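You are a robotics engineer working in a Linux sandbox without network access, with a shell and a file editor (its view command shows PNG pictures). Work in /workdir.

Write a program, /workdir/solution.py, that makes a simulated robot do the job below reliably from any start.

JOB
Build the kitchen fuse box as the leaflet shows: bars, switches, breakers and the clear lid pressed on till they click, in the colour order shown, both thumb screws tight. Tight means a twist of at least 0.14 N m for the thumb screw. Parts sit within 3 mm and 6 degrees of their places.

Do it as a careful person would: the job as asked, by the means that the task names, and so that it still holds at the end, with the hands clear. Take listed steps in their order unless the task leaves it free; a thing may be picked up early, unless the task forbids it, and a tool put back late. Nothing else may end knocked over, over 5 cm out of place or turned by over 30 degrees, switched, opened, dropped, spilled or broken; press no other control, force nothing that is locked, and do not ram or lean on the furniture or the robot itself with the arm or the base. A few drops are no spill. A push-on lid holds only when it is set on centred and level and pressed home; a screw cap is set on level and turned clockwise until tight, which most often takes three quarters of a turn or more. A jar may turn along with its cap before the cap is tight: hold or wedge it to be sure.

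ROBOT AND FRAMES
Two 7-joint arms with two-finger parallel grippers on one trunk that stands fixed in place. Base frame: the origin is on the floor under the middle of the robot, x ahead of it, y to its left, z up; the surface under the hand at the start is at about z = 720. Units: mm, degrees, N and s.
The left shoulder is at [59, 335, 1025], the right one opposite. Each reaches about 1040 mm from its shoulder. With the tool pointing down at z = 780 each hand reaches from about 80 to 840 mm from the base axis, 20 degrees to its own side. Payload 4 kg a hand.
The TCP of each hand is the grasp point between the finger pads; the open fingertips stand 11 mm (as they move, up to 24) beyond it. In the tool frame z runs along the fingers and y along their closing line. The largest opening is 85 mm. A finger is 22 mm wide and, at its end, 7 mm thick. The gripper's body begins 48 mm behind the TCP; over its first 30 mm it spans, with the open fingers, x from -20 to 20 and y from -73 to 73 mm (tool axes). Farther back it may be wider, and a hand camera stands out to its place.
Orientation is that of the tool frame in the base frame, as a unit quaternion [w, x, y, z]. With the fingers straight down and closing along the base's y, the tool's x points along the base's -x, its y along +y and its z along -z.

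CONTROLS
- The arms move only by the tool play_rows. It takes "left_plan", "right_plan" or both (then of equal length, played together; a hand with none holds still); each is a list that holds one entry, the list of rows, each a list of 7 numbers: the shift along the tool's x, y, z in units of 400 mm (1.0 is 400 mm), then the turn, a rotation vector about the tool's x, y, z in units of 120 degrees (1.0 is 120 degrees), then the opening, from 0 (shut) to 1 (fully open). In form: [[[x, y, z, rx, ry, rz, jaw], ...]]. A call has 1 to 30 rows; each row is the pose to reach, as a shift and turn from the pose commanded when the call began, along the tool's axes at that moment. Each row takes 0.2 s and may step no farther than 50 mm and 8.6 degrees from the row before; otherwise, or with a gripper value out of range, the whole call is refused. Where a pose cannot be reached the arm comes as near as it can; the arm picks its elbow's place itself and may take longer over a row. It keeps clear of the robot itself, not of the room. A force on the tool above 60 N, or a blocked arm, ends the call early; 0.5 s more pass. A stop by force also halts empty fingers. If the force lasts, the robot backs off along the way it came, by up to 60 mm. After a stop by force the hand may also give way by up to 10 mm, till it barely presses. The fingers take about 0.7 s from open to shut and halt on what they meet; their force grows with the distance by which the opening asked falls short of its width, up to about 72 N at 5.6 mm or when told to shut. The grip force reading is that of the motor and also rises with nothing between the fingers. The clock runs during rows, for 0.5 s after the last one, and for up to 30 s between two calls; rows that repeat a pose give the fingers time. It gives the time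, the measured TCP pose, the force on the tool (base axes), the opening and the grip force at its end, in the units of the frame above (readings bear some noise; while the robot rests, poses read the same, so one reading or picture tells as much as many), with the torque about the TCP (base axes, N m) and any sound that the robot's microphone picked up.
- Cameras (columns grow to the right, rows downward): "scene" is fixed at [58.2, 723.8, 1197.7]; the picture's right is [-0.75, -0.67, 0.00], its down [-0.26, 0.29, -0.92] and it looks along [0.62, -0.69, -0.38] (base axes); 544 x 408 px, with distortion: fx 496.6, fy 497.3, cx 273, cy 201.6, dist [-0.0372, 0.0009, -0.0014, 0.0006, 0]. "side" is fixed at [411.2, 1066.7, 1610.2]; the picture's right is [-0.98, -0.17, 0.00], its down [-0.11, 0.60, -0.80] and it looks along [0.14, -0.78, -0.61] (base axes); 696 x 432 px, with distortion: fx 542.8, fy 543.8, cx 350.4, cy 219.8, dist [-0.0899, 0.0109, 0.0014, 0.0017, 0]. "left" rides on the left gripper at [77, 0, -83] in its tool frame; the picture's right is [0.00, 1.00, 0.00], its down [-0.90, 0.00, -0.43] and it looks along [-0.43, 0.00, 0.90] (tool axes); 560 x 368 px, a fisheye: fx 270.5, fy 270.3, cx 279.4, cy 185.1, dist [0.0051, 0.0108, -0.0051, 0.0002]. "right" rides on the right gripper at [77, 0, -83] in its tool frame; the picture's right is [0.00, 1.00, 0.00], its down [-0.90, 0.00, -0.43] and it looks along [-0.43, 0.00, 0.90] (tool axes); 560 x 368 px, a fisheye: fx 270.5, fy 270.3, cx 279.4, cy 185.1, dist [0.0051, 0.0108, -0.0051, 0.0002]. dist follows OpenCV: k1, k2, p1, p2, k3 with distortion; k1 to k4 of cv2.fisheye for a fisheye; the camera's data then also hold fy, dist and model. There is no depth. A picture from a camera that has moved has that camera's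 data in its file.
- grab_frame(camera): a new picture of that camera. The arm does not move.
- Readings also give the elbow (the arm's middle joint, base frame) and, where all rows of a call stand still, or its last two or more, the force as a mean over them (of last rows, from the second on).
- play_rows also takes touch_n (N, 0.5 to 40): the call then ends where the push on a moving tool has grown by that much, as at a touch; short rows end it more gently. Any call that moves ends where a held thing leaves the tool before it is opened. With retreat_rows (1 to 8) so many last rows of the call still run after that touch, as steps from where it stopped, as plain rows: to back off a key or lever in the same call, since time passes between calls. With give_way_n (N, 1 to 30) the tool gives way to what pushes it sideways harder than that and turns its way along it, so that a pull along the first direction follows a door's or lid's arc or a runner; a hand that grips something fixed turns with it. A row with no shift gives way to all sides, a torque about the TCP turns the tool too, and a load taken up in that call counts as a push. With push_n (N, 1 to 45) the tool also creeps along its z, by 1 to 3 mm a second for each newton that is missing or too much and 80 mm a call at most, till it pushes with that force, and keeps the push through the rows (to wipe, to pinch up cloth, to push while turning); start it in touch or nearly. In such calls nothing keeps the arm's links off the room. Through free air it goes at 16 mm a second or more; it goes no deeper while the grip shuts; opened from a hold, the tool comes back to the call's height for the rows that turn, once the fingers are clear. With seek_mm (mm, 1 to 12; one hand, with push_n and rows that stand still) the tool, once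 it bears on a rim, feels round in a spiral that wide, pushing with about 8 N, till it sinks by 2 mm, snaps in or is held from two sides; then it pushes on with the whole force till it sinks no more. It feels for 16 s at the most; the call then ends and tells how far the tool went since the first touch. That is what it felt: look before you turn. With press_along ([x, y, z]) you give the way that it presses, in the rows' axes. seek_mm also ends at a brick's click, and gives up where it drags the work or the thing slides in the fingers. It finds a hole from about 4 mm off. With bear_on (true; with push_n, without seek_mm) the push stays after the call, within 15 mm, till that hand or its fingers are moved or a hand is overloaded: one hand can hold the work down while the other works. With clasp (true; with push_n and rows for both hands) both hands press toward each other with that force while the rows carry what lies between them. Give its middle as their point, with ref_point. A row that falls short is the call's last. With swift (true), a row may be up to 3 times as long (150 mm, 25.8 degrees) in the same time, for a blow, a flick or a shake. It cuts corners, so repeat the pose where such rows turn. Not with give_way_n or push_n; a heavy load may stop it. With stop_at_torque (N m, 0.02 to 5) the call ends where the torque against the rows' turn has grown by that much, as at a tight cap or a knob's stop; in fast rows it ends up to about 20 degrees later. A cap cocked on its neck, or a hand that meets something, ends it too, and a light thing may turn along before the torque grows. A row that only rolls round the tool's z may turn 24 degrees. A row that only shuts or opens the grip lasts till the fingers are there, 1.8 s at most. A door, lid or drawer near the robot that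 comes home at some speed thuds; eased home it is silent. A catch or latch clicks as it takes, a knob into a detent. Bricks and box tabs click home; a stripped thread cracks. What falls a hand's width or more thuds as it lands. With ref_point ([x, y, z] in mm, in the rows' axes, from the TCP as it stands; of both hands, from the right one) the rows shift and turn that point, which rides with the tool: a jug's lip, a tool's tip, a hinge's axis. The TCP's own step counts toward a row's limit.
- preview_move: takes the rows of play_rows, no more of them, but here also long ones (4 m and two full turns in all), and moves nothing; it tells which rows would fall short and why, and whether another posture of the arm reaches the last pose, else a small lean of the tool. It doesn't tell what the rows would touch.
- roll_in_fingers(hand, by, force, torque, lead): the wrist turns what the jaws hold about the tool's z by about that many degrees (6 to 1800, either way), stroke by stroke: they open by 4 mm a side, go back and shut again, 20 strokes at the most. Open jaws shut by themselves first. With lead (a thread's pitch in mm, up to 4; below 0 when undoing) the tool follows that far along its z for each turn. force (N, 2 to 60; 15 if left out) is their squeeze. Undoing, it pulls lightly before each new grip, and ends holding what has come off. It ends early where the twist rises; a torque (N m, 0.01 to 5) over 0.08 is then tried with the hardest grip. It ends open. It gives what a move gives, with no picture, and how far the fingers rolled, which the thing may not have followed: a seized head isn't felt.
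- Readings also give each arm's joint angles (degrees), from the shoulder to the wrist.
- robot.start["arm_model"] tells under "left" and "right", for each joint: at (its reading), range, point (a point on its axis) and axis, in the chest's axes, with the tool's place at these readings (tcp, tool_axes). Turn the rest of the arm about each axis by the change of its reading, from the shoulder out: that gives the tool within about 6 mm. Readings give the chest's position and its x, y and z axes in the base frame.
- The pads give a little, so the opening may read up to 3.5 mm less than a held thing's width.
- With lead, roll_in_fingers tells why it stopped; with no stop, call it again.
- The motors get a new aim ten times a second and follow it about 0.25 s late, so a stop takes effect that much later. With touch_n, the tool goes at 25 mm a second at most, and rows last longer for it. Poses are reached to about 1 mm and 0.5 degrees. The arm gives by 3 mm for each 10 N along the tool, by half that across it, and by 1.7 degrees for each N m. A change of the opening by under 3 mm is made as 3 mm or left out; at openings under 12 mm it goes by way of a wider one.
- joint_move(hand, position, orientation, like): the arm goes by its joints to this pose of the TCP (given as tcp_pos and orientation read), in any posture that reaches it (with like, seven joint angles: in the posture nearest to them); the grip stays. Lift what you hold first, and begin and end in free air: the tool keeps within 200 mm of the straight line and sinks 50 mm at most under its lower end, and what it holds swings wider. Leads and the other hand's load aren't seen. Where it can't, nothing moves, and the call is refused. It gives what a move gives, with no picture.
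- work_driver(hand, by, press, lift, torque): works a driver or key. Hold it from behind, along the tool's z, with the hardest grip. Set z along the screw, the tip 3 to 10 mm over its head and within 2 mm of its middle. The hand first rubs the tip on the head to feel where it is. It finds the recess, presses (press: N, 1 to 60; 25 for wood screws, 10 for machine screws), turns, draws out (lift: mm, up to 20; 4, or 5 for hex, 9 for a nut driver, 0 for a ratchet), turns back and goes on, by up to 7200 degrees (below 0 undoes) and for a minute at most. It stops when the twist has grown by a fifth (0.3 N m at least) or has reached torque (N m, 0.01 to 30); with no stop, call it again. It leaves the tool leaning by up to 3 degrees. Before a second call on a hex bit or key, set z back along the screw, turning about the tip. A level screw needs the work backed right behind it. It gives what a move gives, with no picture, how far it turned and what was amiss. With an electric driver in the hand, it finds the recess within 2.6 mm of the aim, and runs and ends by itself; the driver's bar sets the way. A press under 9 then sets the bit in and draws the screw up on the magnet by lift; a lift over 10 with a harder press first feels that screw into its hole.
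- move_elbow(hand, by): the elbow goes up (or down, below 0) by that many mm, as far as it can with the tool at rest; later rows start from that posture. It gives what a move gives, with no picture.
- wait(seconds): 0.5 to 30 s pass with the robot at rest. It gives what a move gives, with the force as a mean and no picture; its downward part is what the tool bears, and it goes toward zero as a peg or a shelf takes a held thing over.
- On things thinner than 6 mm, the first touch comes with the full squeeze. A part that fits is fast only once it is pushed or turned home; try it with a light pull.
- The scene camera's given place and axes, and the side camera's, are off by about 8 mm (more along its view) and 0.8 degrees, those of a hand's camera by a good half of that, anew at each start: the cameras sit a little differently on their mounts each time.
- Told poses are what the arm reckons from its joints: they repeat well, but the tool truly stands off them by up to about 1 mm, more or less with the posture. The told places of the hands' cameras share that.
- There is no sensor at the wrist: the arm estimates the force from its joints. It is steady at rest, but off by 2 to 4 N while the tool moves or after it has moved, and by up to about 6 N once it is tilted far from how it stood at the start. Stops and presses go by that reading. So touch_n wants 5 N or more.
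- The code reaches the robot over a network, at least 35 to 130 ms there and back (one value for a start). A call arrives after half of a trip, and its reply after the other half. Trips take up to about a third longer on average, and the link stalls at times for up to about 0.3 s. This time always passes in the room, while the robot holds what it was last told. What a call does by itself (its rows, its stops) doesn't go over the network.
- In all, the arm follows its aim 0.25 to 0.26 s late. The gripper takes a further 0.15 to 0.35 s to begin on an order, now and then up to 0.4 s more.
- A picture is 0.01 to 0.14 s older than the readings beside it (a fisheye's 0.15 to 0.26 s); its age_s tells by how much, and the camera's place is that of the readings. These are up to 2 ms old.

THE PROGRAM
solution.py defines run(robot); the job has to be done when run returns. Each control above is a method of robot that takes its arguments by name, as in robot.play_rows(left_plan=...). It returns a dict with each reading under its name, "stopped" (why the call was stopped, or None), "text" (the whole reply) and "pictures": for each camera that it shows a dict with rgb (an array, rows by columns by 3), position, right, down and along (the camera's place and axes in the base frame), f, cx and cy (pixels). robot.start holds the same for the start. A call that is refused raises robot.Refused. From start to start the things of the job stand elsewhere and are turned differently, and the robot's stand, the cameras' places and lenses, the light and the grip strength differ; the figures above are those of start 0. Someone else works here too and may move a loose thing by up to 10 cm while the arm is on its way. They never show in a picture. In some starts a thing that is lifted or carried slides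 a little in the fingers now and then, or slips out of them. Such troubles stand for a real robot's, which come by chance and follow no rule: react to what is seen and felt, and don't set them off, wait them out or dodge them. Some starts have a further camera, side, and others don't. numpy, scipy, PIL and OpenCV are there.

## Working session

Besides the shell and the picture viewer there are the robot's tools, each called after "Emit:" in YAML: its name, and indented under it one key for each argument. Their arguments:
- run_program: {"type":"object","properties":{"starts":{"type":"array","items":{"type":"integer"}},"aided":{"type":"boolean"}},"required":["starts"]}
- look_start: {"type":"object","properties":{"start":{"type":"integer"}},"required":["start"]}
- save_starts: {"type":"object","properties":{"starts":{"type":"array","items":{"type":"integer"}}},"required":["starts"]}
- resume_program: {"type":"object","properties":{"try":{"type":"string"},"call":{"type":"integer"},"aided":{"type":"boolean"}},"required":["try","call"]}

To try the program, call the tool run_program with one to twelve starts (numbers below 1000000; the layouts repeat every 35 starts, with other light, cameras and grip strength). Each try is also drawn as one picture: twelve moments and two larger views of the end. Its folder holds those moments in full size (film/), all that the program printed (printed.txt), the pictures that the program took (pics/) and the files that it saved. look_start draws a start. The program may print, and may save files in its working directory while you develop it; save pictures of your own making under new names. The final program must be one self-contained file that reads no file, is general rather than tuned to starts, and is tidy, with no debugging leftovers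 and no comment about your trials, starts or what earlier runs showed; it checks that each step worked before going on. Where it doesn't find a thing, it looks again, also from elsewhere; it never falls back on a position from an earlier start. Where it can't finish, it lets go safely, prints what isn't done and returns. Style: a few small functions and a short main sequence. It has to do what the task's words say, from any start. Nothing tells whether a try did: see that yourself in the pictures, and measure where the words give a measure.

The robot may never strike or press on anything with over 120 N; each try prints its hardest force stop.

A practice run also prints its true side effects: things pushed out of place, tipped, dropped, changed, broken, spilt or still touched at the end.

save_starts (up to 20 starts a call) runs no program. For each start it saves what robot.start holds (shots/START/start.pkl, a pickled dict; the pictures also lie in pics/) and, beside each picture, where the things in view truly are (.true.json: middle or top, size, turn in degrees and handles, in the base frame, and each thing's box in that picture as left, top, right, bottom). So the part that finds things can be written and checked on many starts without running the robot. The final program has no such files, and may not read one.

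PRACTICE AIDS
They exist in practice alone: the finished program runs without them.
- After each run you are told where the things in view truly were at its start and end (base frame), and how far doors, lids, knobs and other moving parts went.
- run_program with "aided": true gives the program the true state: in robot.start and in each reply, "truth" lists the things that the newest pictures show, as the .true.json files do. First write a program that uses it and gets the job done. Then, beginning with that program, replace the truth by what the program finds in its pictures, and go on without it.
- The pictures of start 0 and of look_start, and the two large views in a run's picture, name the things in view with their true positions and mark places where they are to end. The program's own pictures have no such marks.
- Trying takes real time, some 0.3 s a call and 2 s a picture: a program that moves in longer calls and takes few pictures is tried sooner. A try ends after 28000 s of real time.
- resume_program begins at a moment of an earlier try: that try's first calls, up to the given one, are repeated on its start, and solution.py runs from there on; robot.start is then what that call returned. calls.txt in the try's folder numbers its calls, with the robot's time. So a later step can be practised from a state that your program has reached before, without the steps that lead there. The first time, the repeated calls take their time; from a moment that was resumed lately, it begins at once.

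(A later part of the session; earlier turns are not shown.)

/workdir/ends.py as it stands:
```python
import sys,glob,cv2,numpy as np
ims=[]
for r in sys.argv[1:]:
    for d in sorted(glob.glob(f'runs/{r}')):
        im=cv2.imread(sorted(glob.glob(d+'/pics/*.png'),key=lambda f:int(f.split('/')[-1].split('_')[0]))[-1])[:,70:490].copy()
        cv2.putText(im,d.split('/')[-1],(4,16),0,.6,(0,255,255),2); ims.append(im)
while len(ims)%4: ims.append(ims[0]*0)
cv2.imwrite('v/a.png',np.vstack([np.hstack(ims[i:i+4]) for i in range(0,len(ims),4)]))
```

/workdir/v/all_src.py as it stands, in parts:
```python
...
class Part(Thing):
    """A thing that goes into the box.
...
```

Emit:
run_program:
  starts: [180,181,182,183,184,185,186,187,188,189,190,191]

```text
start 180: the program ran to its end; ended at 1677 s after 925 calls; force stops 0; side effects: none; picture: runs/033_start180/film.png
truly, at the start (base frame, mm): cable grommet middle [525.0, -9.0, 746.0], turned 103.0 degrees; cable grommet middle [540.0, -54.0, 746.0], turned -90.0 degrees; cable grommet middle [580.0, 39.0, 746.0], turned -166.0 degrees; busbar middle [592.0, -70.0, 743.0], turned -90.0 degrees; fuse box cover middle [707.0, 193.0, 749.0], turned -90.0 degrees; blue neutral bar middle [557.0, -315.0, 746.0], turned -90.0 degrees; green earth bar middle [530.0, -503.0, 739.0], turned 111.0 degrees; main switch middle [755.0, -275.0, 770.0], turned -90.0 degrees; earth leakage switch middle [653.0, -400.0, 770.0], turned -90.0 degrees; purple breaker middle [755.0, -465.0, 770.0], turned -90.0 degrees; blue breaker middle [653.0, -265.0, 770.0], turned -90.0 degrees; black breaker middle [755.0, -375.0, 770.0], turned -90.0 degrees; black breaker middle [653.0, -335.0, 770.0], turned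 -90.0 degrees; orange breaker middle [653.0, -465.0, 770.0], turned -90.0 degrees; green breaker middle [755.0, -330.0, 770.0], turned -90.0 degrees; blank module middle [755.0, -420.0, 765.0], turned -90.0 degrees
truly, at the end (base frame, mm): cable grommet middle [791.0, -90.0, 757.0], turned 90.0 degrees; cable grommet middle [790.0, -145.0, 757.0], turned -90.0 degrees; cable grommet middle [791.0, -35.0, 757.0], turned -90.0 degrees; busbar middle [664.0, -61.0, 746.0], turned -90.0 degrees; fuse box cover middle [707.0, -90.0, 789.0], turned -90.0 degrees; blue neutral bar middle [764.0, -48.0, 749.0], turned -90.0 degrees; green earth bar middle [763.0, -132.0, 749.0], turned 89.0 degrees; main switch middle [707.0, -173.0, 776.0], turned -90.0 degrees; earth leakage switch middle [707.0, -136.0, 776.0], turned -90.0 degrees; purple breaker middle [707.0, -108.0, 776.0], turned -90.0 degrees; blue breaker middle [707.0, -90.0, 776.0], turned -90.0 degrees; black breaker middle [708.0, -53.0, 776.0], turned -90.0 degrees; black breaker middle [707.0, -71.0, 776.0], turned -90.0 degrees; orange breaker middle [708.0, -35.0, 776.0], turned -90.0 degrees; green breaker middle [708.0, -16.0, 776.0], turned -90.0 degrees; blank module middle [708.0, 2.0, 771.0], turned 90.0 degrees
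The fuse box is built.
calls 925 pics 107 t 1677.3 real 2793 cpu 155

start 181: the program ran to its end; ended at 1876 s after 1058 calls; force stops 0; side effects: none; picture: runs/033_start181/film.png
truly, at the start (base frame, mm): cable grommet middle [540.0, 160.0, 746.0], turned -90.0 degrees; cable grommet middle [540.0, 96.0, 746.0], turned -90.0 degrees; cable grommet middle [540.0, 32.0, 746.0], turned -90.0 degrees; busbar middle [592.0, 80.0, 743.0], turned -90.0 degrees; fuse box cover middle [707.0, 343.0, 749.0], turned -90.0 degrees; blue neutral bar middle [557.0, -136.0, 739.0], turned 111.0 degrees; green earth bar middle [565.0, -237.0, 739.0], turned -68.0 degrees; main switch middle [755.0, -125.0, 770.0], turned -90.0 degrees; earth leakage switch middle [653.0, -250.0, 770.0], turned -90.0 degrees; purple breaker middle [755.0, -315.0, 770.0], turned -90.0 degrees; blue breaker middle [653.0, -115.0, 770.0], turned -90.0 degrees; black breaker middle [755.0, -225.0, 770.0], turned -90.0 degrees; black breaker middle [653.0, -185.0, 770.0], turned -90.0 degrees; orange breaker middle [653.0, -315.0, 770.0], turned -90.0 degrees; green breaker middle [755.0, -180.0, 770.0], turned -90.0 degrees; blank module middle [508.0, -330.0, 738.0], turned -180.0 degrees
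truly, at the end (base frame, mm): cable grommet middle [790.0, 116.0, 757.0], turned -90.0 degrees; cable grommet middle [790.0, 5.0, 757.0], turned -90.0 degrees; cable grommet middle [790.0, 61.0, 757.0], turned -90.0 degrees; busbar middle [664.0, 88.0, 746.0], turned -90.0 degrees; fuse box cover middle [707.0, 60.0, 789.0], turned -90.0 degrees; blue neutral bar middle [763.0, 102.0, 749.0], turned 90.0 degrees; green earth bar middle [762.0, 18.0, 749.0], turned 90.0 degrees; main switch middle [706.0, -22.0, 776.0], turned -90.0 degrees; earth leakage switch middle [706.0, 14.0, 776.0], turned -90.0 degrees; purple breaker middle [707.0, 42.0, 776.0], turned -90.0 degrees; blue breaker middle [707.0, 60.0, 776.0], turned -90.0 degrees; black breaker middle [707.0, 79.0, 776.0], turned -90.0 degrees; black breaker middle [707.0, 97.0, 776.0], turned -90.0 degrees; orange breaker middle [707.0, 116.0, 776.0], turned -90.0 degrees; green breaker middle [707.0, 134.0, 776.0], turned -90.0 degrees; blank module middle [707.0, 152.0, 771.0], turned 90.0 degrees
Trouble: the clear lid has slipped out of the fingers
The fuse box is built.
calls 1058 pics 127 t 1875.6 real 3157 cpu 197

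start 182: the program ran to its end; ended at 2036 s after 1106 calls; force stops 0; side effects: none; picture: runs/033_start182/film.png
truly, at the start (base frame, mm): cable grommet middle [523.0, 104.0, 746.0], turned -156.0 degrees; cable grommet middle [540.0, -4.0, 746.0], turned -90.0 degrees; cable grommet middle [614.0, -248.0, 746.0], turned -12.0 degrees; busbar middle [592.0, -20.0, 743.0], turned -90.0 degrees; fuse box cover middle [707.0, 243.0, 749.0], turned -90.0 degrees; blue neutral bar middle [557.0, -265.0, 746.0], turned -90.0 degrees; green earth bar middle [539.0, -453.0, 739.0], turned 135.0 degrees; main switch middle [755.0, -225.0, 770.0], turned -90.0 degrees; earth leakage switch middle [653.0, -350.0, 770.0], turned -90.0 degrees; purple breaker middle [755.0, -415.0, 770.0], turned -90.0 degrees; blue breaker middle [653.0, -215.0, 770.0], turned -90.0 degrees; black breaker middle [755.0, -325.0, 770.0], turned -90.0 degrees; black breaker middle [653.0, -285.0, 770.0], turned -90.0 degrees; orange breaker middle [653.0, -415.0, 770.0], turned -90.0 degrees; green breaker middle [755.0, -280.0, 770.0], turned -90.0 degrees; blank module middle [755.0, -370.0, 765.0], turned -90.0 degrees
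truly, at the end (base frame, mm): cable grommet middle [790.0, 16.0, 757.0], turned 90.0 degrees; cable grommet middle [790.0, -95.0, 757.0], turned -89.0 degrees; cable grommet middle [791.0, -39.0, 757.0], turned 90.0 degrees; busbar middle [664.0, -12.0, 746.0], turned -90.0 degrees; fuse box cover middle [707.0, -39.0, 789.0], turned -90.0 degrees; blue neutral bar middle [763.0, 3.0, 749.0], turned -90.0 degrees; green earth bar middle [763.0, -81.0, 749.0], turned -90.0 degrees; main switch middle [707.0, -122.0, 776.0], turned -90.0 degrees; earth leakage switch middle [707.0, -85.0, 776.0], turned -90.0 degrees; purple breaker middle [707.0, -58.0, 776.0], turned -90.0 degrees; blue breaker middle [707.0, -39.0, 776.0], turned -90.0 degrees; black breaker middle [707.0, -3.0, 776.0], turned -90.0 degrees; black breaker middle [707.0, -21.0, 776.0], turned -90.0 degrees; orange breaker middle [707.0, 16.0, 776.0], turned -90.0 degrees; green breaker middle [707.0, 34.0, 776.0], turned -90.0 degrees; blank module middle [707.0, 53.0, 771.0], turned 90.0 degrees
Trouble: the green bar has slipped out of the fingers
Trouble: the green bar has slipped out of the fingers
Trouble: the green bar has slipped out of the fingers
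Trouble: the main switch has slipped out of the fingers
The fuse box is built.
calls 1106 pics 140 t 2036.1 real 3345 cpu 215

start 183: the program ran to its end; ended at 1851 s after 1029 calls; force stops 0; side effects: none; picture: runs/033_start183/film.png
truly, at the start (base frame, mm): cable grommet middle [525.0, 160.0, 746.0], turned 135.0 degrees; cable grommet middle [542.0, -54.0, 746.0], turned -136.0 degrees; cable grommet middle [578.0, 139.0, 746.0], turned -144.0 degrees; busbar middle [592.0, 30.0, 743.0], turned -90.0 degrees; fuse box cover middle [707.0, 293.0, 749.0], turned -90.0 degrees; blue neutral bar middle [538.0, -248.0, 739.0], turned -40.0 degrees; green earth bar middle [584.0, -335.0, 739.0], turned -86.0 degrees; main switch middle [755.0, -175.0, 770.0], turned -90.0 degrees; earth leakage switch middle [519.0, -382.0, 750.0], turned -166.0 degrees; purple breaker middle [755.0, -365.0, 770.0], turned -90.0 degrees; blue breaker middle [653.0, -165.0, 770.0], turned -90.0 degrees; black breaker middle [755.0, -275.0, 770.0], turned -90.0 degrees; black breaker middle [653.0, -235.0, 770.0], turned -90.0 degrees; orange breaker middle [653.0, -365.0, 770.0], turned -90.0 degrees; green breaker middle [755.0, -230.0, 770.0], turned -90.0 degrees; blank module middle [830.0, -312.0, 736.0], turned 0.0 degrees
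truly, at the end (base frame, mm): cable grommet middle [791.0, 66.0, 757.0], turned -90.0 degrees; cable grommet middle [791.0, -44.0, 757.0], turned -90.0 degrees; cable grommet middle [790.0, 11.0, 757.0], turned -90.0 degrees; busbar middle [664.0, 38.0, 746.0], turned -90.0 degrees; fuse box cover middle [707.0, 11.0, 789.0], turned -90.0 degrees; blue neutral bar middle [763.0, 53.0, 749.0], turned -90.0 degrees; green earth bar middle [763.0, -31.0, 749.0], turned 90.0 degrees; main switch middle [707.0, -72.0, 776.0], turned -90.0 degrees; earth leakage switch middle [707.0, -35.0, 776.0], turned -90.0 degrees; purple breaker middle [707.0, -8.0, 776.0], turned -89.0 degrees; blue breaker middle [707.0, 11.0, 776.0], turned -90.0 degrees; black breaker middle [707.0, 47.0, 776.0], turned -90.0 degrees; black breaker middle [707.0, 29.0, 776.0], turned -90.0 degrees; orange breaker middle [707.0, 66.0, 776.0], turned -90.0 degrees; green breaker middle [707.0, 84.0, 776.0], turned -90.0 degrees; blank module middle [707.0, 103.0, 771.0], turned 90.0 degrees
Trouble: it found no way there; nothing moved
The fuse box is built.
calls 1027 pics 125 t 1850.7 real 3076 cpu 202

start 184: the program ran to its end; ended at 1880 s after 1044 calls; force stops 0; side effects: none; picture: runs/033_start184/film.png
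truly, at the start (base frame, mm): cable grommet middle [540.0, 160.0, 746.0], turned -90.0 degrees; cable grommet middle [540.0, 96.0, 746.0], turned -90.0 degrees; cable grommet middle [540.0, 32.0, 746.0], turned -90.0 degrees; busbar middle [592.0, 80.0, 743.0], turned -90.0 degrees; fuse box cover middle [748.0, 365.0, 749.0], turned 104.0 degrees; blue neutral bar middle [516.0, -158.0, 737.0], turned -28.0 degrees; green earth bar middle [585.0, -369.0, 731.0], turned -178.0 degrees; main switch middle [755.0, -125.0, 770.0], turned -90.0 degrees; earth leakage switch middle [533.0, -259.0, 750.0], turned -157.0 degrees; purple breaker middle [755.0, -315.0, 770.0], turned -90.0 degrees; blue breaker middle [653.0, -115.0, 770.0], turned -90.0 degrees; black breaker middle [755.0, -225.0, 770.0], turned -90.0 degrees; black breaker middle [653.0, -185.0, 770.0], turned -90.0 degrees; orange breaker middle [653.0, -315.0, 770.0], turned -90.0 degrees; green breaker middle [755.0, -180.0, 770.0], turned -90.0 degrees; blank module middle [755.0, -270.0, 765.0], turned -90.0 degrees
truly, at the end (base frame, mm): cable grommet middle [792.0, 115.0, 757.0], turned -90.0 degrees; cable grommet middle [792.0, 4.0, 757.0], turned -90.0 degrees; cable grommet middle [792.0, 59.0, 757.0], turned -90.0 degrees; busbar middle [665.0, 87.0, 746.0], turned -90.0 degrees; fuse box cover middle [709.0, 60.0, 789.0], turned -90.0 degrees; blue neutral bar middle [765.0, 102.0, 749.0], turned 90.0 degrees; green earth bar middle [765.0, 18.0, 749.0], turned 90.0 degrees; main switch middle [709.0, -23.0, 776.0], turned -90.0 degrees; earth leakage switch middle [709.0, 13.0, 776.0], turned -90.0 degrees; purple breaker middle [709.0, 41.0, 776.0], turned -90.0 degrees; blue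 breaker middle [709.0, 59.0, 776.0], turned -90.0 degrees; black breaker middle [709.0, 96.0, 776.0], turned -90.0 degrees; black breaker middle [709.0, 78.0, 776.0], turned -90.0 degrees; orange breaker middle [709.0, 115.0, 776.0], turned -90.0 degrees; green breaker middle [709.0, 133.0, 776.0], turned -90.0 degrees; blank module middle [709.0, 151.0, 771.0], turned -90.0 degrees
Trouble: the thumb screw has slipped out of the fingers
The fuse box is built.
calls 1044 pics 119 t 1879.7 real 3206 cpu 188

start 185: the program ran to its end; ended at 1903 s after 1079 calls; force stops 0; side effects: none; picture: runs/033_start185/film.png
truly, at the start (base frame, mm): cable grommet middle [540.0, 110.0, 746.0], turned -90.0 degrees; cable grommet middle [540.0, 46.0, 746.0], turned -90.0 degrees; cable grommet middle [540.0, -18.0, 746.0], turned -90.0 degrees; busbar middle [592.0, 30.0, 743.0], turned -90.0 degrees; fuse box cover middle [749.0, 352.0, 747.0], turned -4.0 degrees; blue neutral bar middle [561.0, -198.0, 739.0], turned -142.0 degrees; green earth bar middle [517.0, -328.0, 737.0], turned 58.0 degrees; main switch middle [755.0, -175.0, 770.0], turned -90.0 degrees; earth leakage switch middle [653.0, -300.0, 770.0], turned -90.0 degrees; purple breaker middle [755.0, -365.0, 770.0], turned -90.0 degrees; blue breaker middle [653.0, -165.0, 770.0], turned -90.0 degrees; black breaker middle [755.0, -275.0, 770.0], turned -90.0 degrees; black breaker middle [653.0, -235.0, 770.0], turned -90.0 degrees; orange breaker middle [653.0, -365.0, 770.0], turned -90.0 degrees; green breaker middle [755.0, -230.0, 770.0], turned -90.0 degrees; blank module middle [780.0, -315.0, 765.0], turned -91.0 degrees
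truly, at the end (base frame, mm): cable grommet middle [791.0, 65.0, 757.0], turned -90.0 degrees; cable grommet middle [791.0, 10.0, 757.0], turned -90.0 degrees; cable grommet middle [791.0, -45.0, 757.0], turned -90.0 degrees; busbar middle [664.0, 38.0, 746.0], turned -90.0 degrees; fuse box cover middle [707.0, 11.0, 789.0], turned -90.0 degrees; blue neutral bar middle [764.0, 52.0, 749.0], turned 90.0 degrees; green earth bar middle [763.0, -32.0, 749.0], turned 90.0 degrees; main switch middle [707.0, -73.0, 776.0], turned -90.0 degrees; earth leakage switch middle [707.0, -36.0, 776.0], turned -90.0 degrees; purple breaker middle [707.0, -8.0, 776.0], turned -90.0 degrees; blue breaker middle [707.0, 10.0, 776.0], turned -90.0 degrees; black breaker middle [708.0, 47.0, 776.0], turned -90.0 degrees; black breaker middle [708.0, 29.0, 776.0], turned -91.0 degrees; orange breaker middle [708.0, 65.0, 776.0], turned -90.0 degrees; green breaker middle [708.0, 84.0, 776.0], turned -90.0 degrees; blank module middle [708.0, 102.0, 771.0], turned -90.0 degrees
Trouble: the purple breaker does not go in
Trouble: the green breaker has slipped out of the fingers
Trouble: the clear lid has slipped out of the fingers
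The fuse box is built.
calls 1079 pics 120 t 1902.9 real 3337 cpu 222

start 186: the program ran to its end; ended at 2061 s after 1083 calls; force stops 0; side effects: none; picture: runs/033_start186/film.png
truly, at the start (base frame, mm): cable grommet middle [540.0, 110.0, 746.0], turned -90.0 degrees; cable grommet middle [566.0, -172.0, 746.0], turned 5.0 degrees; cable grommet middle [540.0, -18.0, 746.0], turned -90.0 degrees; busbar middle [592.0, 30.0, 743.0], turned -90.0 degrees; fuse box cover middle [707.0, 293.0, 749.0], turned -90.0 degrees; blue neutral bar middle [530.0, -201.0, 739.0], turned 90.0 degrees; green earth bar middle [535.0, -281.0, 739.0], turned 100.0 degrees; main switch middle [755.0, -175.0, 770.0], turned -90.0 degrees; earth leakage switch middle [639.0, -296.0, 750.0], turned 43.0 degrees; purple breaker middle [755.0, -365.0, 770.0], turned -90.0 degrees; blue breaker middle [653.0, -165.0, 770.0], turned -90.0 degrees; black breaker middle [755.0, -275.0, 770.0], turned -90.0 degrees; black breaker middle [653.0, -235.0, 770.0], turned -90.0 degrees; orange breaker middle [653.0, -365.0, 770.0], turned -90.0 degrees; green breaker middle [755.0, -230.0, 770.0], turned -90.0 degrees; blank module middle [755.0, -320.0, 765.0], turned -90.0 degrees
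truly, at the end (base frame, mm): cable grommet middle [791.0, 10.0, 757.0], turned -90.0 degrees; cable grommet middle [791.0, 65.0, 757.0], turned 90.0 degrees; cable grommet middle [791.0, -45.0, 757.0], turned -90.0 degrees; busbar middle [665.0, 38.0, 746.0], turned -90.0 degrees; fuse box cover middle [708.0, 10.0, 789.0], turned -90.0 degrees; blue neutral bar middle [764.0, 52.0, 749.0], turned 90.0 degrees; green earth bar middle [764.0, -32.0, 749.0], turned 90.0 degrees; main switch middle [708.0, -73.0, 776.0], turned -90.0 degrees; earth leakage switch middle [708.0, -36.0, 776.0], turned -90.0 degrees; purple breaker middle [708.0, -9.0, 776.0], turned -90.0 degrees; blue breaker middle [708.0, 10.0, 776.0], turned -90.0 degrees; black breaker middle [708.0, 47.0, 776.0], turned -90.0 degrees; black breaker middle [708.0, 28.0, 776.0], turned -90.0 degrees; orange breaker middle [708.0, 65.0, 776.0], turned -90.0 degrees; green breaker middle [708.0, 83.0, 776.0], turned -90.0 degrees; blank module middle [708.0, 102.0, 771.0], turned -90.0 degrees
Trouble: the orange breaker has slipped out of the fingers
Trouble: the orange breaker has slipped out of the fingers
The fuse box is built.
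calls 1082 pics 129 t 2061.0 real 3322 cpu 208

start 187: the program ran to its end; ended at 2185 s after 1157 calls; force stops 0; side effects: none; picture: runs/033_start187/film.png
truly, at the start (base frame, mm): cable grommet middle [540.0, 60.0, 746.0], turned -90.0 degrees; cable grommet middle [475.0, 240.0, 725.0], turned 134.0 degrees; cable grommet middle [493.0, -150.0, 725.0], turned 83.0 degrees; busbar middle [592.0, -20.0, 743.0], turned -90.0 degrees; fuse box cover middle [707.0, 243.0, 749.0], turned -90.0 degrees; blue neutral bar middle [557.0, -265.0, 746.0], turned -90.0 degrees; green earth bar middle [592.0, -335.0, 739.0], turned 145.0 degrees; main switch middle [755.0, -225.0, 770.0], turned -90.0 degrees; earth leakage switch middle [842.0, -448.0, 744.0], turned 0.0 degrees; purple breaker middle [755.0, -415.0, 770.0], turned -90.0 degrees; blue breaker middle [653.0, -215.0, 770.0], turned -90.0 degrees; black breaker middle [755.0, -325.0, 770.0], turned -90.0 degrees; black breaker middle [653.0, -285.0, 770.0], turned -90.0 degrees; orange breaker middle [653.0, -415.0, 770.0], turned -90.0 degrees; green breaker middle [755.0, -280.0, 770.0], turned -90.0 degrees; blank module middle [755.0, -370.0, 765.0], turned -90.0 degrees
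truly, at the end (base frame, mm): cable grommet middle [791.0, -40.0, 757.0], turned -90.0 degrees; cable grommet middle [791.0, -95.0, 757.0], turned -90.0 degrees; cable grommet middle [791.0, 15.0, 757.0], turned -90.0 degrees; busbar middle [665.0, -11.0, 746.0], turned -90.0 degrees; fuse box cover middle [707.0, -40.0, 789.0], turned -90.0 degrees; blue neutral bar middle [764.0, 2.0, 749.0], turned -90.0 degrees; green earth bar middle [763.0, -82.0, 749.0], turned 90.0 degrees; main switch middle [707.0, -122.0, 776.0], turned -90.0 degrees; earth leakage switch middle [707.0, -86.0, 776.0], turned -90.0 degrees; purple breaker middle [707.0, -58.0, 776.0], turned -90.0 degrees; blue breaker middle [708.0, -40.0, 776.0], turned -90.0 degrees; black breaker middle [708.0, -3.0, 776.0], turned -90.0 degrees; black breaker middle [708.0, -21.0, 776.0], turned -90.0 degrees; orange breaker middle [708.0, 16.0, 776.0], turned -90.0 degrees; green breaker middle [708.0, 34.0, 776.0], turned -90.0 degrees; blank module middle [708.0, 52.0, 771.0], turned 90.0 degrees
The fuse box is built.
calls 1157 pics 145 t 2185.2 real 3344 cpu 214

start 188: the program ran to its end; ended at 2213 s after 1249 calls; force stops 0; side effects: none; picture: runs/033_start188/film.png
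truly, at the start (base frame, mm): cable grommet middle [540.0, 210.0, 746.0], turned -90.0 degrees; cable grommet middle [493.0, 52.0, 725.0], turned -88.0 degrees; cable grommet middle [565.0, 252.0, 746.0], turned 15.0 degrees; busbar middle [592.0, 130.0, 743.0], turned -90.0 degrees; fuse box cover middle [707.0, 393.0, 749.0], turned -90.0 degrees; blue neutral bar middle [590.0, -152.0, 739.0], turned 88.0 degrees; green earth bar middle [539.0, -199.0, 739.0], turned -14.0 degrees; main switch middle [755.0, -75.0, 770.0], turned -90.0 degrees; earth leakage switch middle [653.0, -200.0, 770.0], turned -90.0 degrees; purple breaker middle [755.0, -265.0, 770.0], turned -90.0 degrees; blue breaker middle [653.0, -65.0, 770.0], turned -90.0 degrees; black breaker middle [755.0, -175.0, 770.0], turned -90.0 degrees; black breaker middle [653.0, -135.0, 770.0], turned -90.0 degrees; orange breaker middle [653.0, -265.0, 770.0], turned -90.0 degrees; green breaker middle [755.0, -130.0, 770.0], turned -90.0 degrees; blank module middle [755.0, -220.0, 765.0], turned -90.0 degrees
truly, at the end (base frame, mm): cable grommet middle [791.0, 110.0, 757.0], turned -90.0 degrees; cable grommet middle [791.0, 55.0, 757.0], turned 90.0 degrees; cable grommet middle [791.0, 165.0, 757.0], turned -90.0 degrees; busbar middle [664.0, 138.0, 746.0], turned -90.0 degrees; fuse box cover middle [708.0, 110.0, 789.0], turned -90.0 degrees; blue neutral bar middle [764.0, 152.0, 749.0], turned 90.0 degrees; green earth bar middle [764.0, 68.0, 749.0], turned 90.0 degrees; main switch middle [708.0, 27.0, 776.0], turned -90.0 degrees; earth leakage switch middle [708.0, 64.0, 776.0], turned -90.0 degrees; purple breaker middle [708.0, 91.0, 776.0], turned -90.0 degrees; blue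 breaker middle [708.0, 110.0, 776.0], turned -90.0 degrees; black breaker middle [708.0, 147.0, 776.0], turned -90.0 degrees; black breaker middle [708.0, 128.0, 776.0], turned -90.0 degrees; orange breaker middle [708.0, 165.0, 776.0], turned -91.0 degrees; green breaker middle [708.0, 183.0, 776.0], turned -90.0 degrees; blank module middle [708.0, 202.0, 771.0], turned -90.0 degrees
Trouble: the grommet does not go in
Trouble: the blue bar has slipped out of the fingers
The fuse box is built.
calls 1249 pics 140 t 2212.8 real 3457 cpu 216

start 189: the program ran to its end; ended at 1889 s after 1045 calls; force stops 0; side effects: none; picture: runs/033_start189/film.png
truly, at the start (base frame, mm): cable grommet middle [587.0, 381.0, 746.0], turned 152.0 degrees; cable grommet middle [540.0, 46.0, 746.0], turned -90.0 degrees; cable grommet middle [540.0, -18.0, 746.0], turned -90.0 degrees; busbar middle [592.0, 30.0, 743.0], turned -90.0 degrees; fuse box cover middle [707.0, 293.0, 749.0], turned -90.0 degrees; blue neutral bar middle [593.0, -204.0, 739.0], turned 5.0 degrees; green earth bar middle [547.0, -271.0, 739.0], turned -1.0 degrees; main switch middle [755.0, -175.0, 770.0], turned -90.0 degrees; earth leakage switch middle [546.0, -399.0, 750.0], turned -99.0 degrees; purple breaker middle [755.0, -365.0, 770.0], turned -90.0 degrees; blue breaker middle [653.0, -165.0, 770.0], turned -90.0 degrees; black breaker middle [755.0, -275.0, 770.0], turned -90.0 degrees; black breaker middle [653.0, -235.0, 770.0], turned -90.0 degrees; orange breaker middle [653.0, -365.0, 770.0], turned -90.0 degrees; green breaker middle [755.0, -230.0, 770.0], turned -90.0 degrees; blank module middle [755.0, -320.0, 765.0], turned -90.0 degrees
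truly, at the end (base frame, mm): cable grommet middle [791.0, 66.0, 757.0], turned -90.0 degrees; cable grommet middle [791.0, -44.0, 757.0], turned -90.0 degrees; cable grommet middle [791.0, 11.0, 757.0], turned -90.0 degrees; busbar middle [665.0, 38.0, 746.0], turned -90.0 degrees; fuse box cover middle [708.0, 10.0, 789.0], turned -90.0 degrees; blue neutral bar middle [764.0, 53.0, 749.0], turned 90.0 degrees; green earth bar middle [764.0, -31.0, 749.0], turned 90.0 degrees; main switch middle [708.0, -72.0, 776.0], turned -90.0 degrees; earth leakage switch middle [708.0, -35.0, 776.0], turned -90.0 degrees; purple breaker middle [708.0, -8.0, 776.0], turned -90.0 degrees; blue breaker middle [708.0, 11.0, 776.0], turned -90.0 degrees; black breaker middle [708.0, 47.0, 776.0], turned -90.0 degrees; black breaker middle [708.0, 29.0, 776.0], turned -90.0 degrees; orange breaker middle [708.0, 66.0, 776.0], turned -90.0 degrees; green breaker middle [708.0, 84.0, 776.0], turned -90.0 degrees; blank module middle [708.0, 103.0, 771.0], turned -90.0 degrees
Trouble: it found no way there; nothing moved
Trouble: it found no way there; nothing moved
The fuse box is built.
calls 1041 pics 119 t 1889.4 real 3295 cpu 188

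start 190: the program ran to its end; ended at 1898 s after 1063 calls; force stops 0; side effects: none; picture: runs/033_start190/film.png
truly, at the start (base frame, mm): cable grommet middle [602.0, 154.0, 746.0], turned 89.0 degrees; cable grommet middle [497.0, -236.0, 725.0], turned -66.0 degrees; cable grommet middle [504.0, -28.0, 725.0], turned 105.0 degrees; busbar middle [592.0, 30.0, 743.0], turned -90.0 degrees; fuse box cover middle [707.0, 293.0, 749.0], turned -90.0 degrees; blue neutral bar middle [557.0, -215.0, 746.0], turned -90.0 degrees; green earth bar middle [612.0, -399.0, 739.0], turned -6.0 degrees; main switch middle [755.0, -175.0, 770.0], turned -90.0 degrees; earth leakage switch middle [653.0, -300.0, 770.0], turned -90.0 degrees; purple breaker middle [755.0, -365.0, 770.0], turned -90.0 degrees; blue breaker middle [653.0, -165.0, 770.0], turned -90.0 degrees; black breaker middle [755.0, -275.0, 770.0], turned -90.0 degrees; black breaker middle [653.0, -235.0, 770.0], turned -90.0 degrees; orange breaker middle [653.0, -365.0, 770.0], turned -90.0 degrees; green breaker middle [755.0, -230.0, 770.0], turned -90.0 degrees; blank module middle [755.0, -320.0, 765.0], turned -90.0 degrees
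truly, at the end (base frame, mm): cable grommet middle [791.0, 65.0, 757.0], turned 90.0 degrees; cable grommet middle [790.0, -45.0, 757.0], turned 90.0 degrees; cable grommet middle [791.0, 11.0, 757.0], turned -90.0 degrees; busbar middle [665.0, 38.0, 746.0], turned -90.0 degrees; fuse box cover middle [707.0, 10.0, 789.0], turned -90.0 degrees; blue neutral bar middle [764.0, 52.0, 749.0], turned -90.0 degrees; green earth bar middle [763.0, -32.0, 749.0], turned 90.0 degrees; main switch middle [707.0, -72.0, 776.0], turned -90.0 degrees; earth leakage switch middle [707.0, -36.0, 776.0], turned -90.0 degrees; purple breaker middle [707.0, -8.0, 776.0], turned -90.0 degrees; blue breaker middle [707.0, 10.0, 776.0], turned -90.0 degrees; black breaker middle [707.0, 47.0, 776.0], turned -90.0 degrees; black breaker middle [707.0, 29.0, 776.0], turned -90.0 degrees; orange breaker middle [708.0, 66.0, 776.0], turned -90.0 degrees; green breaker middle [708.0, 84.0, 776.0], turned -91.0 degrees; blank module middle [708.0, 102.0, 771.0], turned -90.0 degrees
Trouble: it found no way there; nothing moved
Trouble: the busbar was not grasped as planned
The fuse box is built.
calls 1060 pics 125 t 1898.0 real 3088 cpu 190

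start 191: the program ran to its end; ended at 2054 s after 1067 calls; force stops 0; side effects: none; picture: runs/033_start191/film.png
truly, at the start (base frame, mm): cable grommet middle [586.0, 187.0, 746.0], turned 179.0 degrees; cable grommet middle [491.0, 54.0, 725.0], turned -93.0 degrees; cable grommet middle [540.0, 32.0, 746.0], turned -90.0 degrees; busbar middle [592.0, 80.0, 743.0], turned -90.0 degrees; fuse box cover middle [707.0, 343.0, 749.0], turned -90.0 degrees; blue neutral bar middle [567.0, -139.0, 739.0], turned -154.0 degrees; green earth bar middle [537.0, -354.0, 739.0], turned 149.0 degrees; main switch middle [755.0, -125.0, 770.0], turned -90.0 degrees; earth leakage switch middle [653.0, -250.0, 770.0], turned -90.0 degrees; purple breaker middle [755.0, -315.0, 770.0], turned -90.0 degrees; blue breaker middle [653.0, -115.0, 770.0], turned -90.0 degrees; black breaker middle [755.0, -225.0, 770.0], turned -90.0 degrees; black breaker middle [653.0, -185.0, 770.0], turned -90.0 degrees; orange breaker middle [653.0, -315.0, 770.0], turned -90.0 degrees; green breaker middle [755.0, -180.0, 770.0], turned -90.0 degrees; blank module middle [833.0, -325.0, 736.0], turned 0.0 degrees
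truly, at the end (base frame, mm): cable grommet middle [791.0, 115.0, 757.0], turned -90.0 degrees; cable grommet middle [791.0, 60.0, 757.0], turned 90.0 degrees; cable grommet middle [791.0, 5.0, 757.0], turned -90.0 degrees; busbar middle [665.0, 88.0, 746.0], turned -90.0 degrees; fuse box cover middle [707.0, 61.0, 789.0], turned -90.0 degrees; blue neutral bar middle [764.0, 102.0, 749.0], turned 90.0 degrees; green earth bar middle [764.0, 18.0, 749.0], turned 90.0 degrees; main switch middle [708.0, -23.0, 776.0], turned -90.0 degrees; earth leakage switch middle [708.0, 14.0, 776.0], turned -90.0 degrees; purple breaker middle [708.0, 42.0, 776.0], turned -90.0 degrees; blue breaker middle [708.0, 60.0, 776.0], turned -90.0 degrees; black breaker middle [708.0, 97.0, 776.0], turned -90.0 degrees; black breaker middle [708.0, 79.0, 776.0], turned -91.0 degrees; orange breaker middle [708.0, 115.0, 776.0], turned -90.0 degrees; green breaker middle [708.0, 134.0, 776.0], turned -90.0 degrees; blank module middle [708.0, 152.0, 771.0], turned 90.0 degrees
Trouble: the thumb screw was not grasped as planned
The fuse box is built.
calls 1067 pics 133 t 2053.9 real 3210 cpu 223
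```

```bash
cd /workdir && python3 ends.py '033_*' && grep -l BUG runs/033_*/printed.txt; cat t72.py | head -30
```

```text
import glob,re,numpy as np
for f in sorted(glob.glob('runs/0[23][089]_*/dev.txt')):
    if f[5:8] not in('028','029','030'): continue
    out=[];cur=[]
    for l in open(f):
        if 'swiftTrue w' in l:
            m=re.search(r'j7 \S+ \[(.*?)\] F \[(.*?)\]',l); cur.append([*map(float,m.group(1).split()),*map(float,m.group(2).split()),'torque grew' in l])
        elif cur and ('FITTED' in l or 'Trouble' in l):
            c=np.array(cur); full=c[c[:,6]==0]; out.append(f"n{len(c)} st{int(c[:,6].sum())} dz{np.abs(np.diff(c[:,2])).max():.0f} F{np.median(np.hypot(full[:,3],full[:,4])) if len(full) else 0:.0f}"); cur=[]
    print(f[5:8],f[14:17],' | '.join(out))
```

View /workdir/v/a.png

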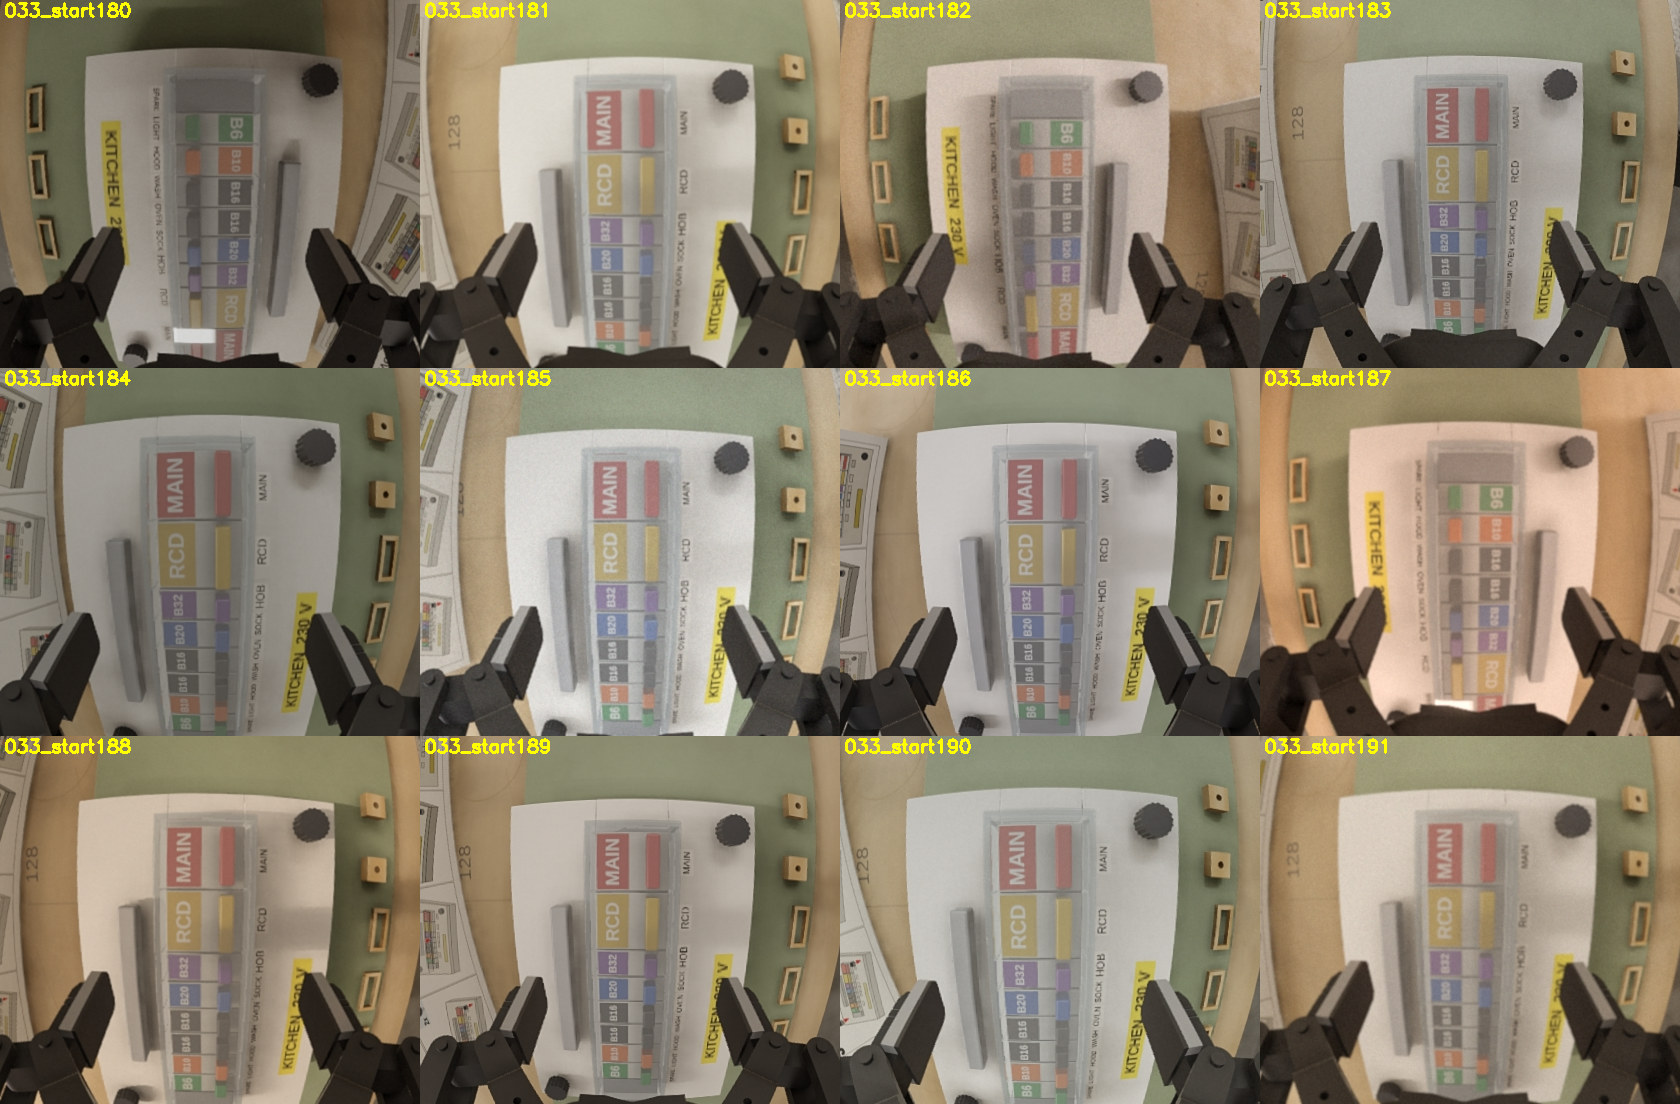

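```bash
cd /workdir
sed -i "s/glob.glob('runs\/0\[23\]\[089\]_\*\/dev.txt')/glob.glob('runs\/'+sys.argv[1]+'_*\/dev.txt')/; /not in('028'/d; s/import glob,re/import sys,glob,re/" t72.py && python3 t72.py 033; grep -B14 -A6 'does not go in' runs/033_start185/dev.txt | cut -c1-190 | grep -v 'touch6' ; grep -c touch6 runs/033_start185/dev.txt
```

```text
033 180 n28 st6 dz1 F2 | n26 st9 dz2 F2
033 181 n26 st7 dz2 F3 | n28 st8 dz2 F2
033 182 n25 st5 dz2 F4 | n29 st8 dz2 F2
033 183 n27 st5 dz1 F4 | n25 st5 dz1 F4
033 184 n25 st5 dz1 F3 | n25 st5 dz2 F3
033 185 n25 st5 dz2 F6 | n25 st5 dz1 F3
033 186 n25 st5 dz1 F4 | n26 st6 dz2 F3
033 187 n25 st5 dz2 F2 | n25 st5 dz2 F1
033 188 n25 st5 dz1 F4 | n26 st6 dz2 F4
033 189 n28 st6 dz1 F5 | n26 st8 dz2 F2
033 190 n26 st5 dz1 F4 | n27 st8 dz2 F1
033 191 n25 st5 dz2 F4 | n25 st5 dz2 F4
[487 t828 r1602] Trouble: the purple breaker does not go in
[491 t833 r1614]   load [-0.8  0.1 -0.3 -0.  -1.4 -0. ] 0.22 w44.9 g[-0.2  0.   1. ] 
[493 t837 r1620]    . play_ touch8 [ 579.3 -296.6  816.3] F [-0.7 -2.1  0.2] M [0.33, 0.01, 0.02] stopped in row 7 (right hand): touch
[493 t837 r1620]   lower short 6.2
[495 t840 r1624] search purple breaker [ 580.2 -299.7  770.3] up[-0.  0.  1.] yaw90
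[507 t864 r1652]   found [ 579.2 -299.6  770.3] up[-0.  0.  1.] yaw90 0.68 
[507 t864 r1652] HOP purple breaker [ 579.2 -299.6  770.3] up[-0.  0.  1.] yaw90 right w45 lean 15>15 cost 6.6 to [706.8  -8.4 776.1] up [0. 0. 1.]
61
```

```bash
cd /workdir && awk '/HOP purple/{c++} c>=1{print} /FITTED purple/{exit}' runs/033_start185/dev.txt | cut -c1-150 | awk 'NR<22 || NR>42'
```

```text
[405 t716 r1344] HOP purple breaker [ 754.9 -364.4  770.3] up[-0. -0.  1.] yaw90 right w45 lean 15>15 cost 4.8 to [706.8  -8.4 776.1] up [0. 0. 1.]
[409 t725 r1353]   sight purple breaker [ 1.1 -0.2  0.3  0.3 -0.1 -0.3] [0.65, 0.65] 
[417 t737 r1372]   load [ 0.2  0.5 -0.8 -0.3 -0.1 -0.2] 0.45 w44.9 g[-0.3  0.   1. ] 
[417 t737 r1374]   box [1.57, 1.04, 1.39, 0.06, 0.0, 0.04] [0.41, 0.41]
[421 t743 r1383]   load [ 1.3  0.4  3.7 -0.1  1.9 -0.1] 0.37 w44.9 g[-0.3  0.   1. ] 
[421 t743 r1384]   box [1.27, 0.81, 1.52, 0.06, -0.05, 0.06] [0.38, 0.38]
[423 t747 r1392]    . play_ touch6 [706.6  -3.2 830.5] F [-1.1  2.7 -0.1] M [-0.07, 0.02, -0.04] stopped in row 8 (right hand): touch
[425 t750 r1400]    . play_ touch6 [707.4  -3.3 822.8] F [0.4 0.5 0.7] M [0.34, 0.01, 0.02] stopped in row 6 (right hand): touch
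[427 t753 r1407]    . play_ touch6 [707.6  -3.7 824.3] F [-0.3  1.  -1.1] M [0.39, -0.11, -0.04] stopped in row 4 (right hand): touch
[429 t756 r1414]    . play_ touch6 [707.3  -3.5 822.6] F [-0.2 -1.1  0.6] M [0.34, 0.03, 0.03] stopped in row 6 (right hand): touch
[431 t758 r1421]    . play_ touch6 [706.8  -3.7 823.6] F [-0.1 -2.9  0.9] M [0.52, 0.04, -0.02] stopped in row 3 (right hand): touch
[433 t760 r1428]    . play_ touch6 [708.2  -3.8 822.6] F [ 0.6 -1.3 -0.7] M [0.37, 0.09, 0.09] stopped in row 4 (right hand): touch
[435 t763 r1435]    . play_ touch6 [707.2  -3.9 822.7] F [ 0.2 -0.4  1.2] M [0.44, -0.14, 0.11] stopped in row 5 (right hand): touch
[437 t766 r1442]    . play_ touch6 [707.4  -3.6 822.8] F [ 0.6 -1.6 -0.5] M [0.47, 0.14, 0.09] stopped in row 3 (right hand): touch
[439 t768 r1449]    . play_ touch6 [706.6  -3.6 822.8] F [0.8 1.3 0.7] M [0.0, -0.02, 0.02] stopped in row 3 (right hand): touch
[441 t770 r1456]    . play_ touch6 [707.5  -3.9 822.8] F [ 1.5  2.1 -0.7] M [0.28, 0.13, 0.01] stopped in row 5 (right hand): touch
[443 t773 r1463]    . play_ touch6 [706.1  -3.8 822.7] F [-0.9  0.9  1.1] M [0.1, -0.05, 0.0] stopped in row 3 (right hand): touch
[445 t775 r1469]    . play_ touch6 [707.6  -1.9 822.5] F [ 0.5 -1.6  0.3] M [0.29, 0.16, 0.08] stopped in row 3 (right hand): touch
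[447 t778 r1475]    . play_ touch6 [706.6  -2.1 822.4] F [ 0.1 -2.3  0.9] M [0.33, -0.05, 0.03] stopped in row 5 (right hand): touch
[449 t781 r1482]    . play_ touch6 [707.   -4.  822.6] F [-0.8 -0.5  0.7] M [0.24, -0.08, 0.02] stopped in row 4 (right hand): touch
[451 t783 r1488]    . play_ touch6 [706.1  -4.  822.9] F [1.5 1.8 1.1] M [0.16, 0.14, 0.11] stopped in row 4 (right hand): touch
[507 t864 r1652]   found [ 579.2 -299.6  770.3] up[-0.  0.  1.] yaw90 0.68 
[507 t864 r1652] HOP purple breaker [ 579.2 -299.6  770.3] up[-0.  0.  1.] yaw90 right w45 lean 15>15 cost 6.6 to [706.8  -8.4 776.1] up [0. 0. 1.]
[511 t871 r1659]   sight purple breaker [ 0.7 -0.7  0.6  0.2 -0.1 -0.3] [0.65, 0.66] 
[519 t882 r1675]   load [ 1.   0.4 -0.1 -0.   0.4 -0.2] 0.48 w44.9 g[-0.3 -0.   1. ] 
[519 t882 r1675]   box [1.17, 0.03, 1.55, 0.08, 0.0, -0.02] [0.4, 0.4]
[523 t888 r1685]   load [-0.1  0.  -0.2  0.  -0.2 -0.1] 0.53 w44.9 g[-0.3  0.   1. ] 
[523 t888 r1686]   box [1.09, -0.47, 1.37, 0.02, -0.06, 0.01] [0.37, 0.38]
[525 t893 r1693]   in at [-0.  -0.1  1.1 -0.1 -0.2  0.2] release -0.0
[526 t895 r1700]    . play_ push_25 [706.8  -4.7 815.2] F [-4. -4. 25.] M [0.17, 0.25, -0.09] 
[527 t897 r1706]    . play_ push_35 [706.7  -5.2 813.9] F [-6.4 -5.4 36.1] M [0.13, 0.47, 0.01] heard: snap
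[528 t898 r1711]   pressed [-0.1 -0.5 -0.5  0.4 -0.6  0.1] True
[533 t905 r1719] FITTED purple breaker
```

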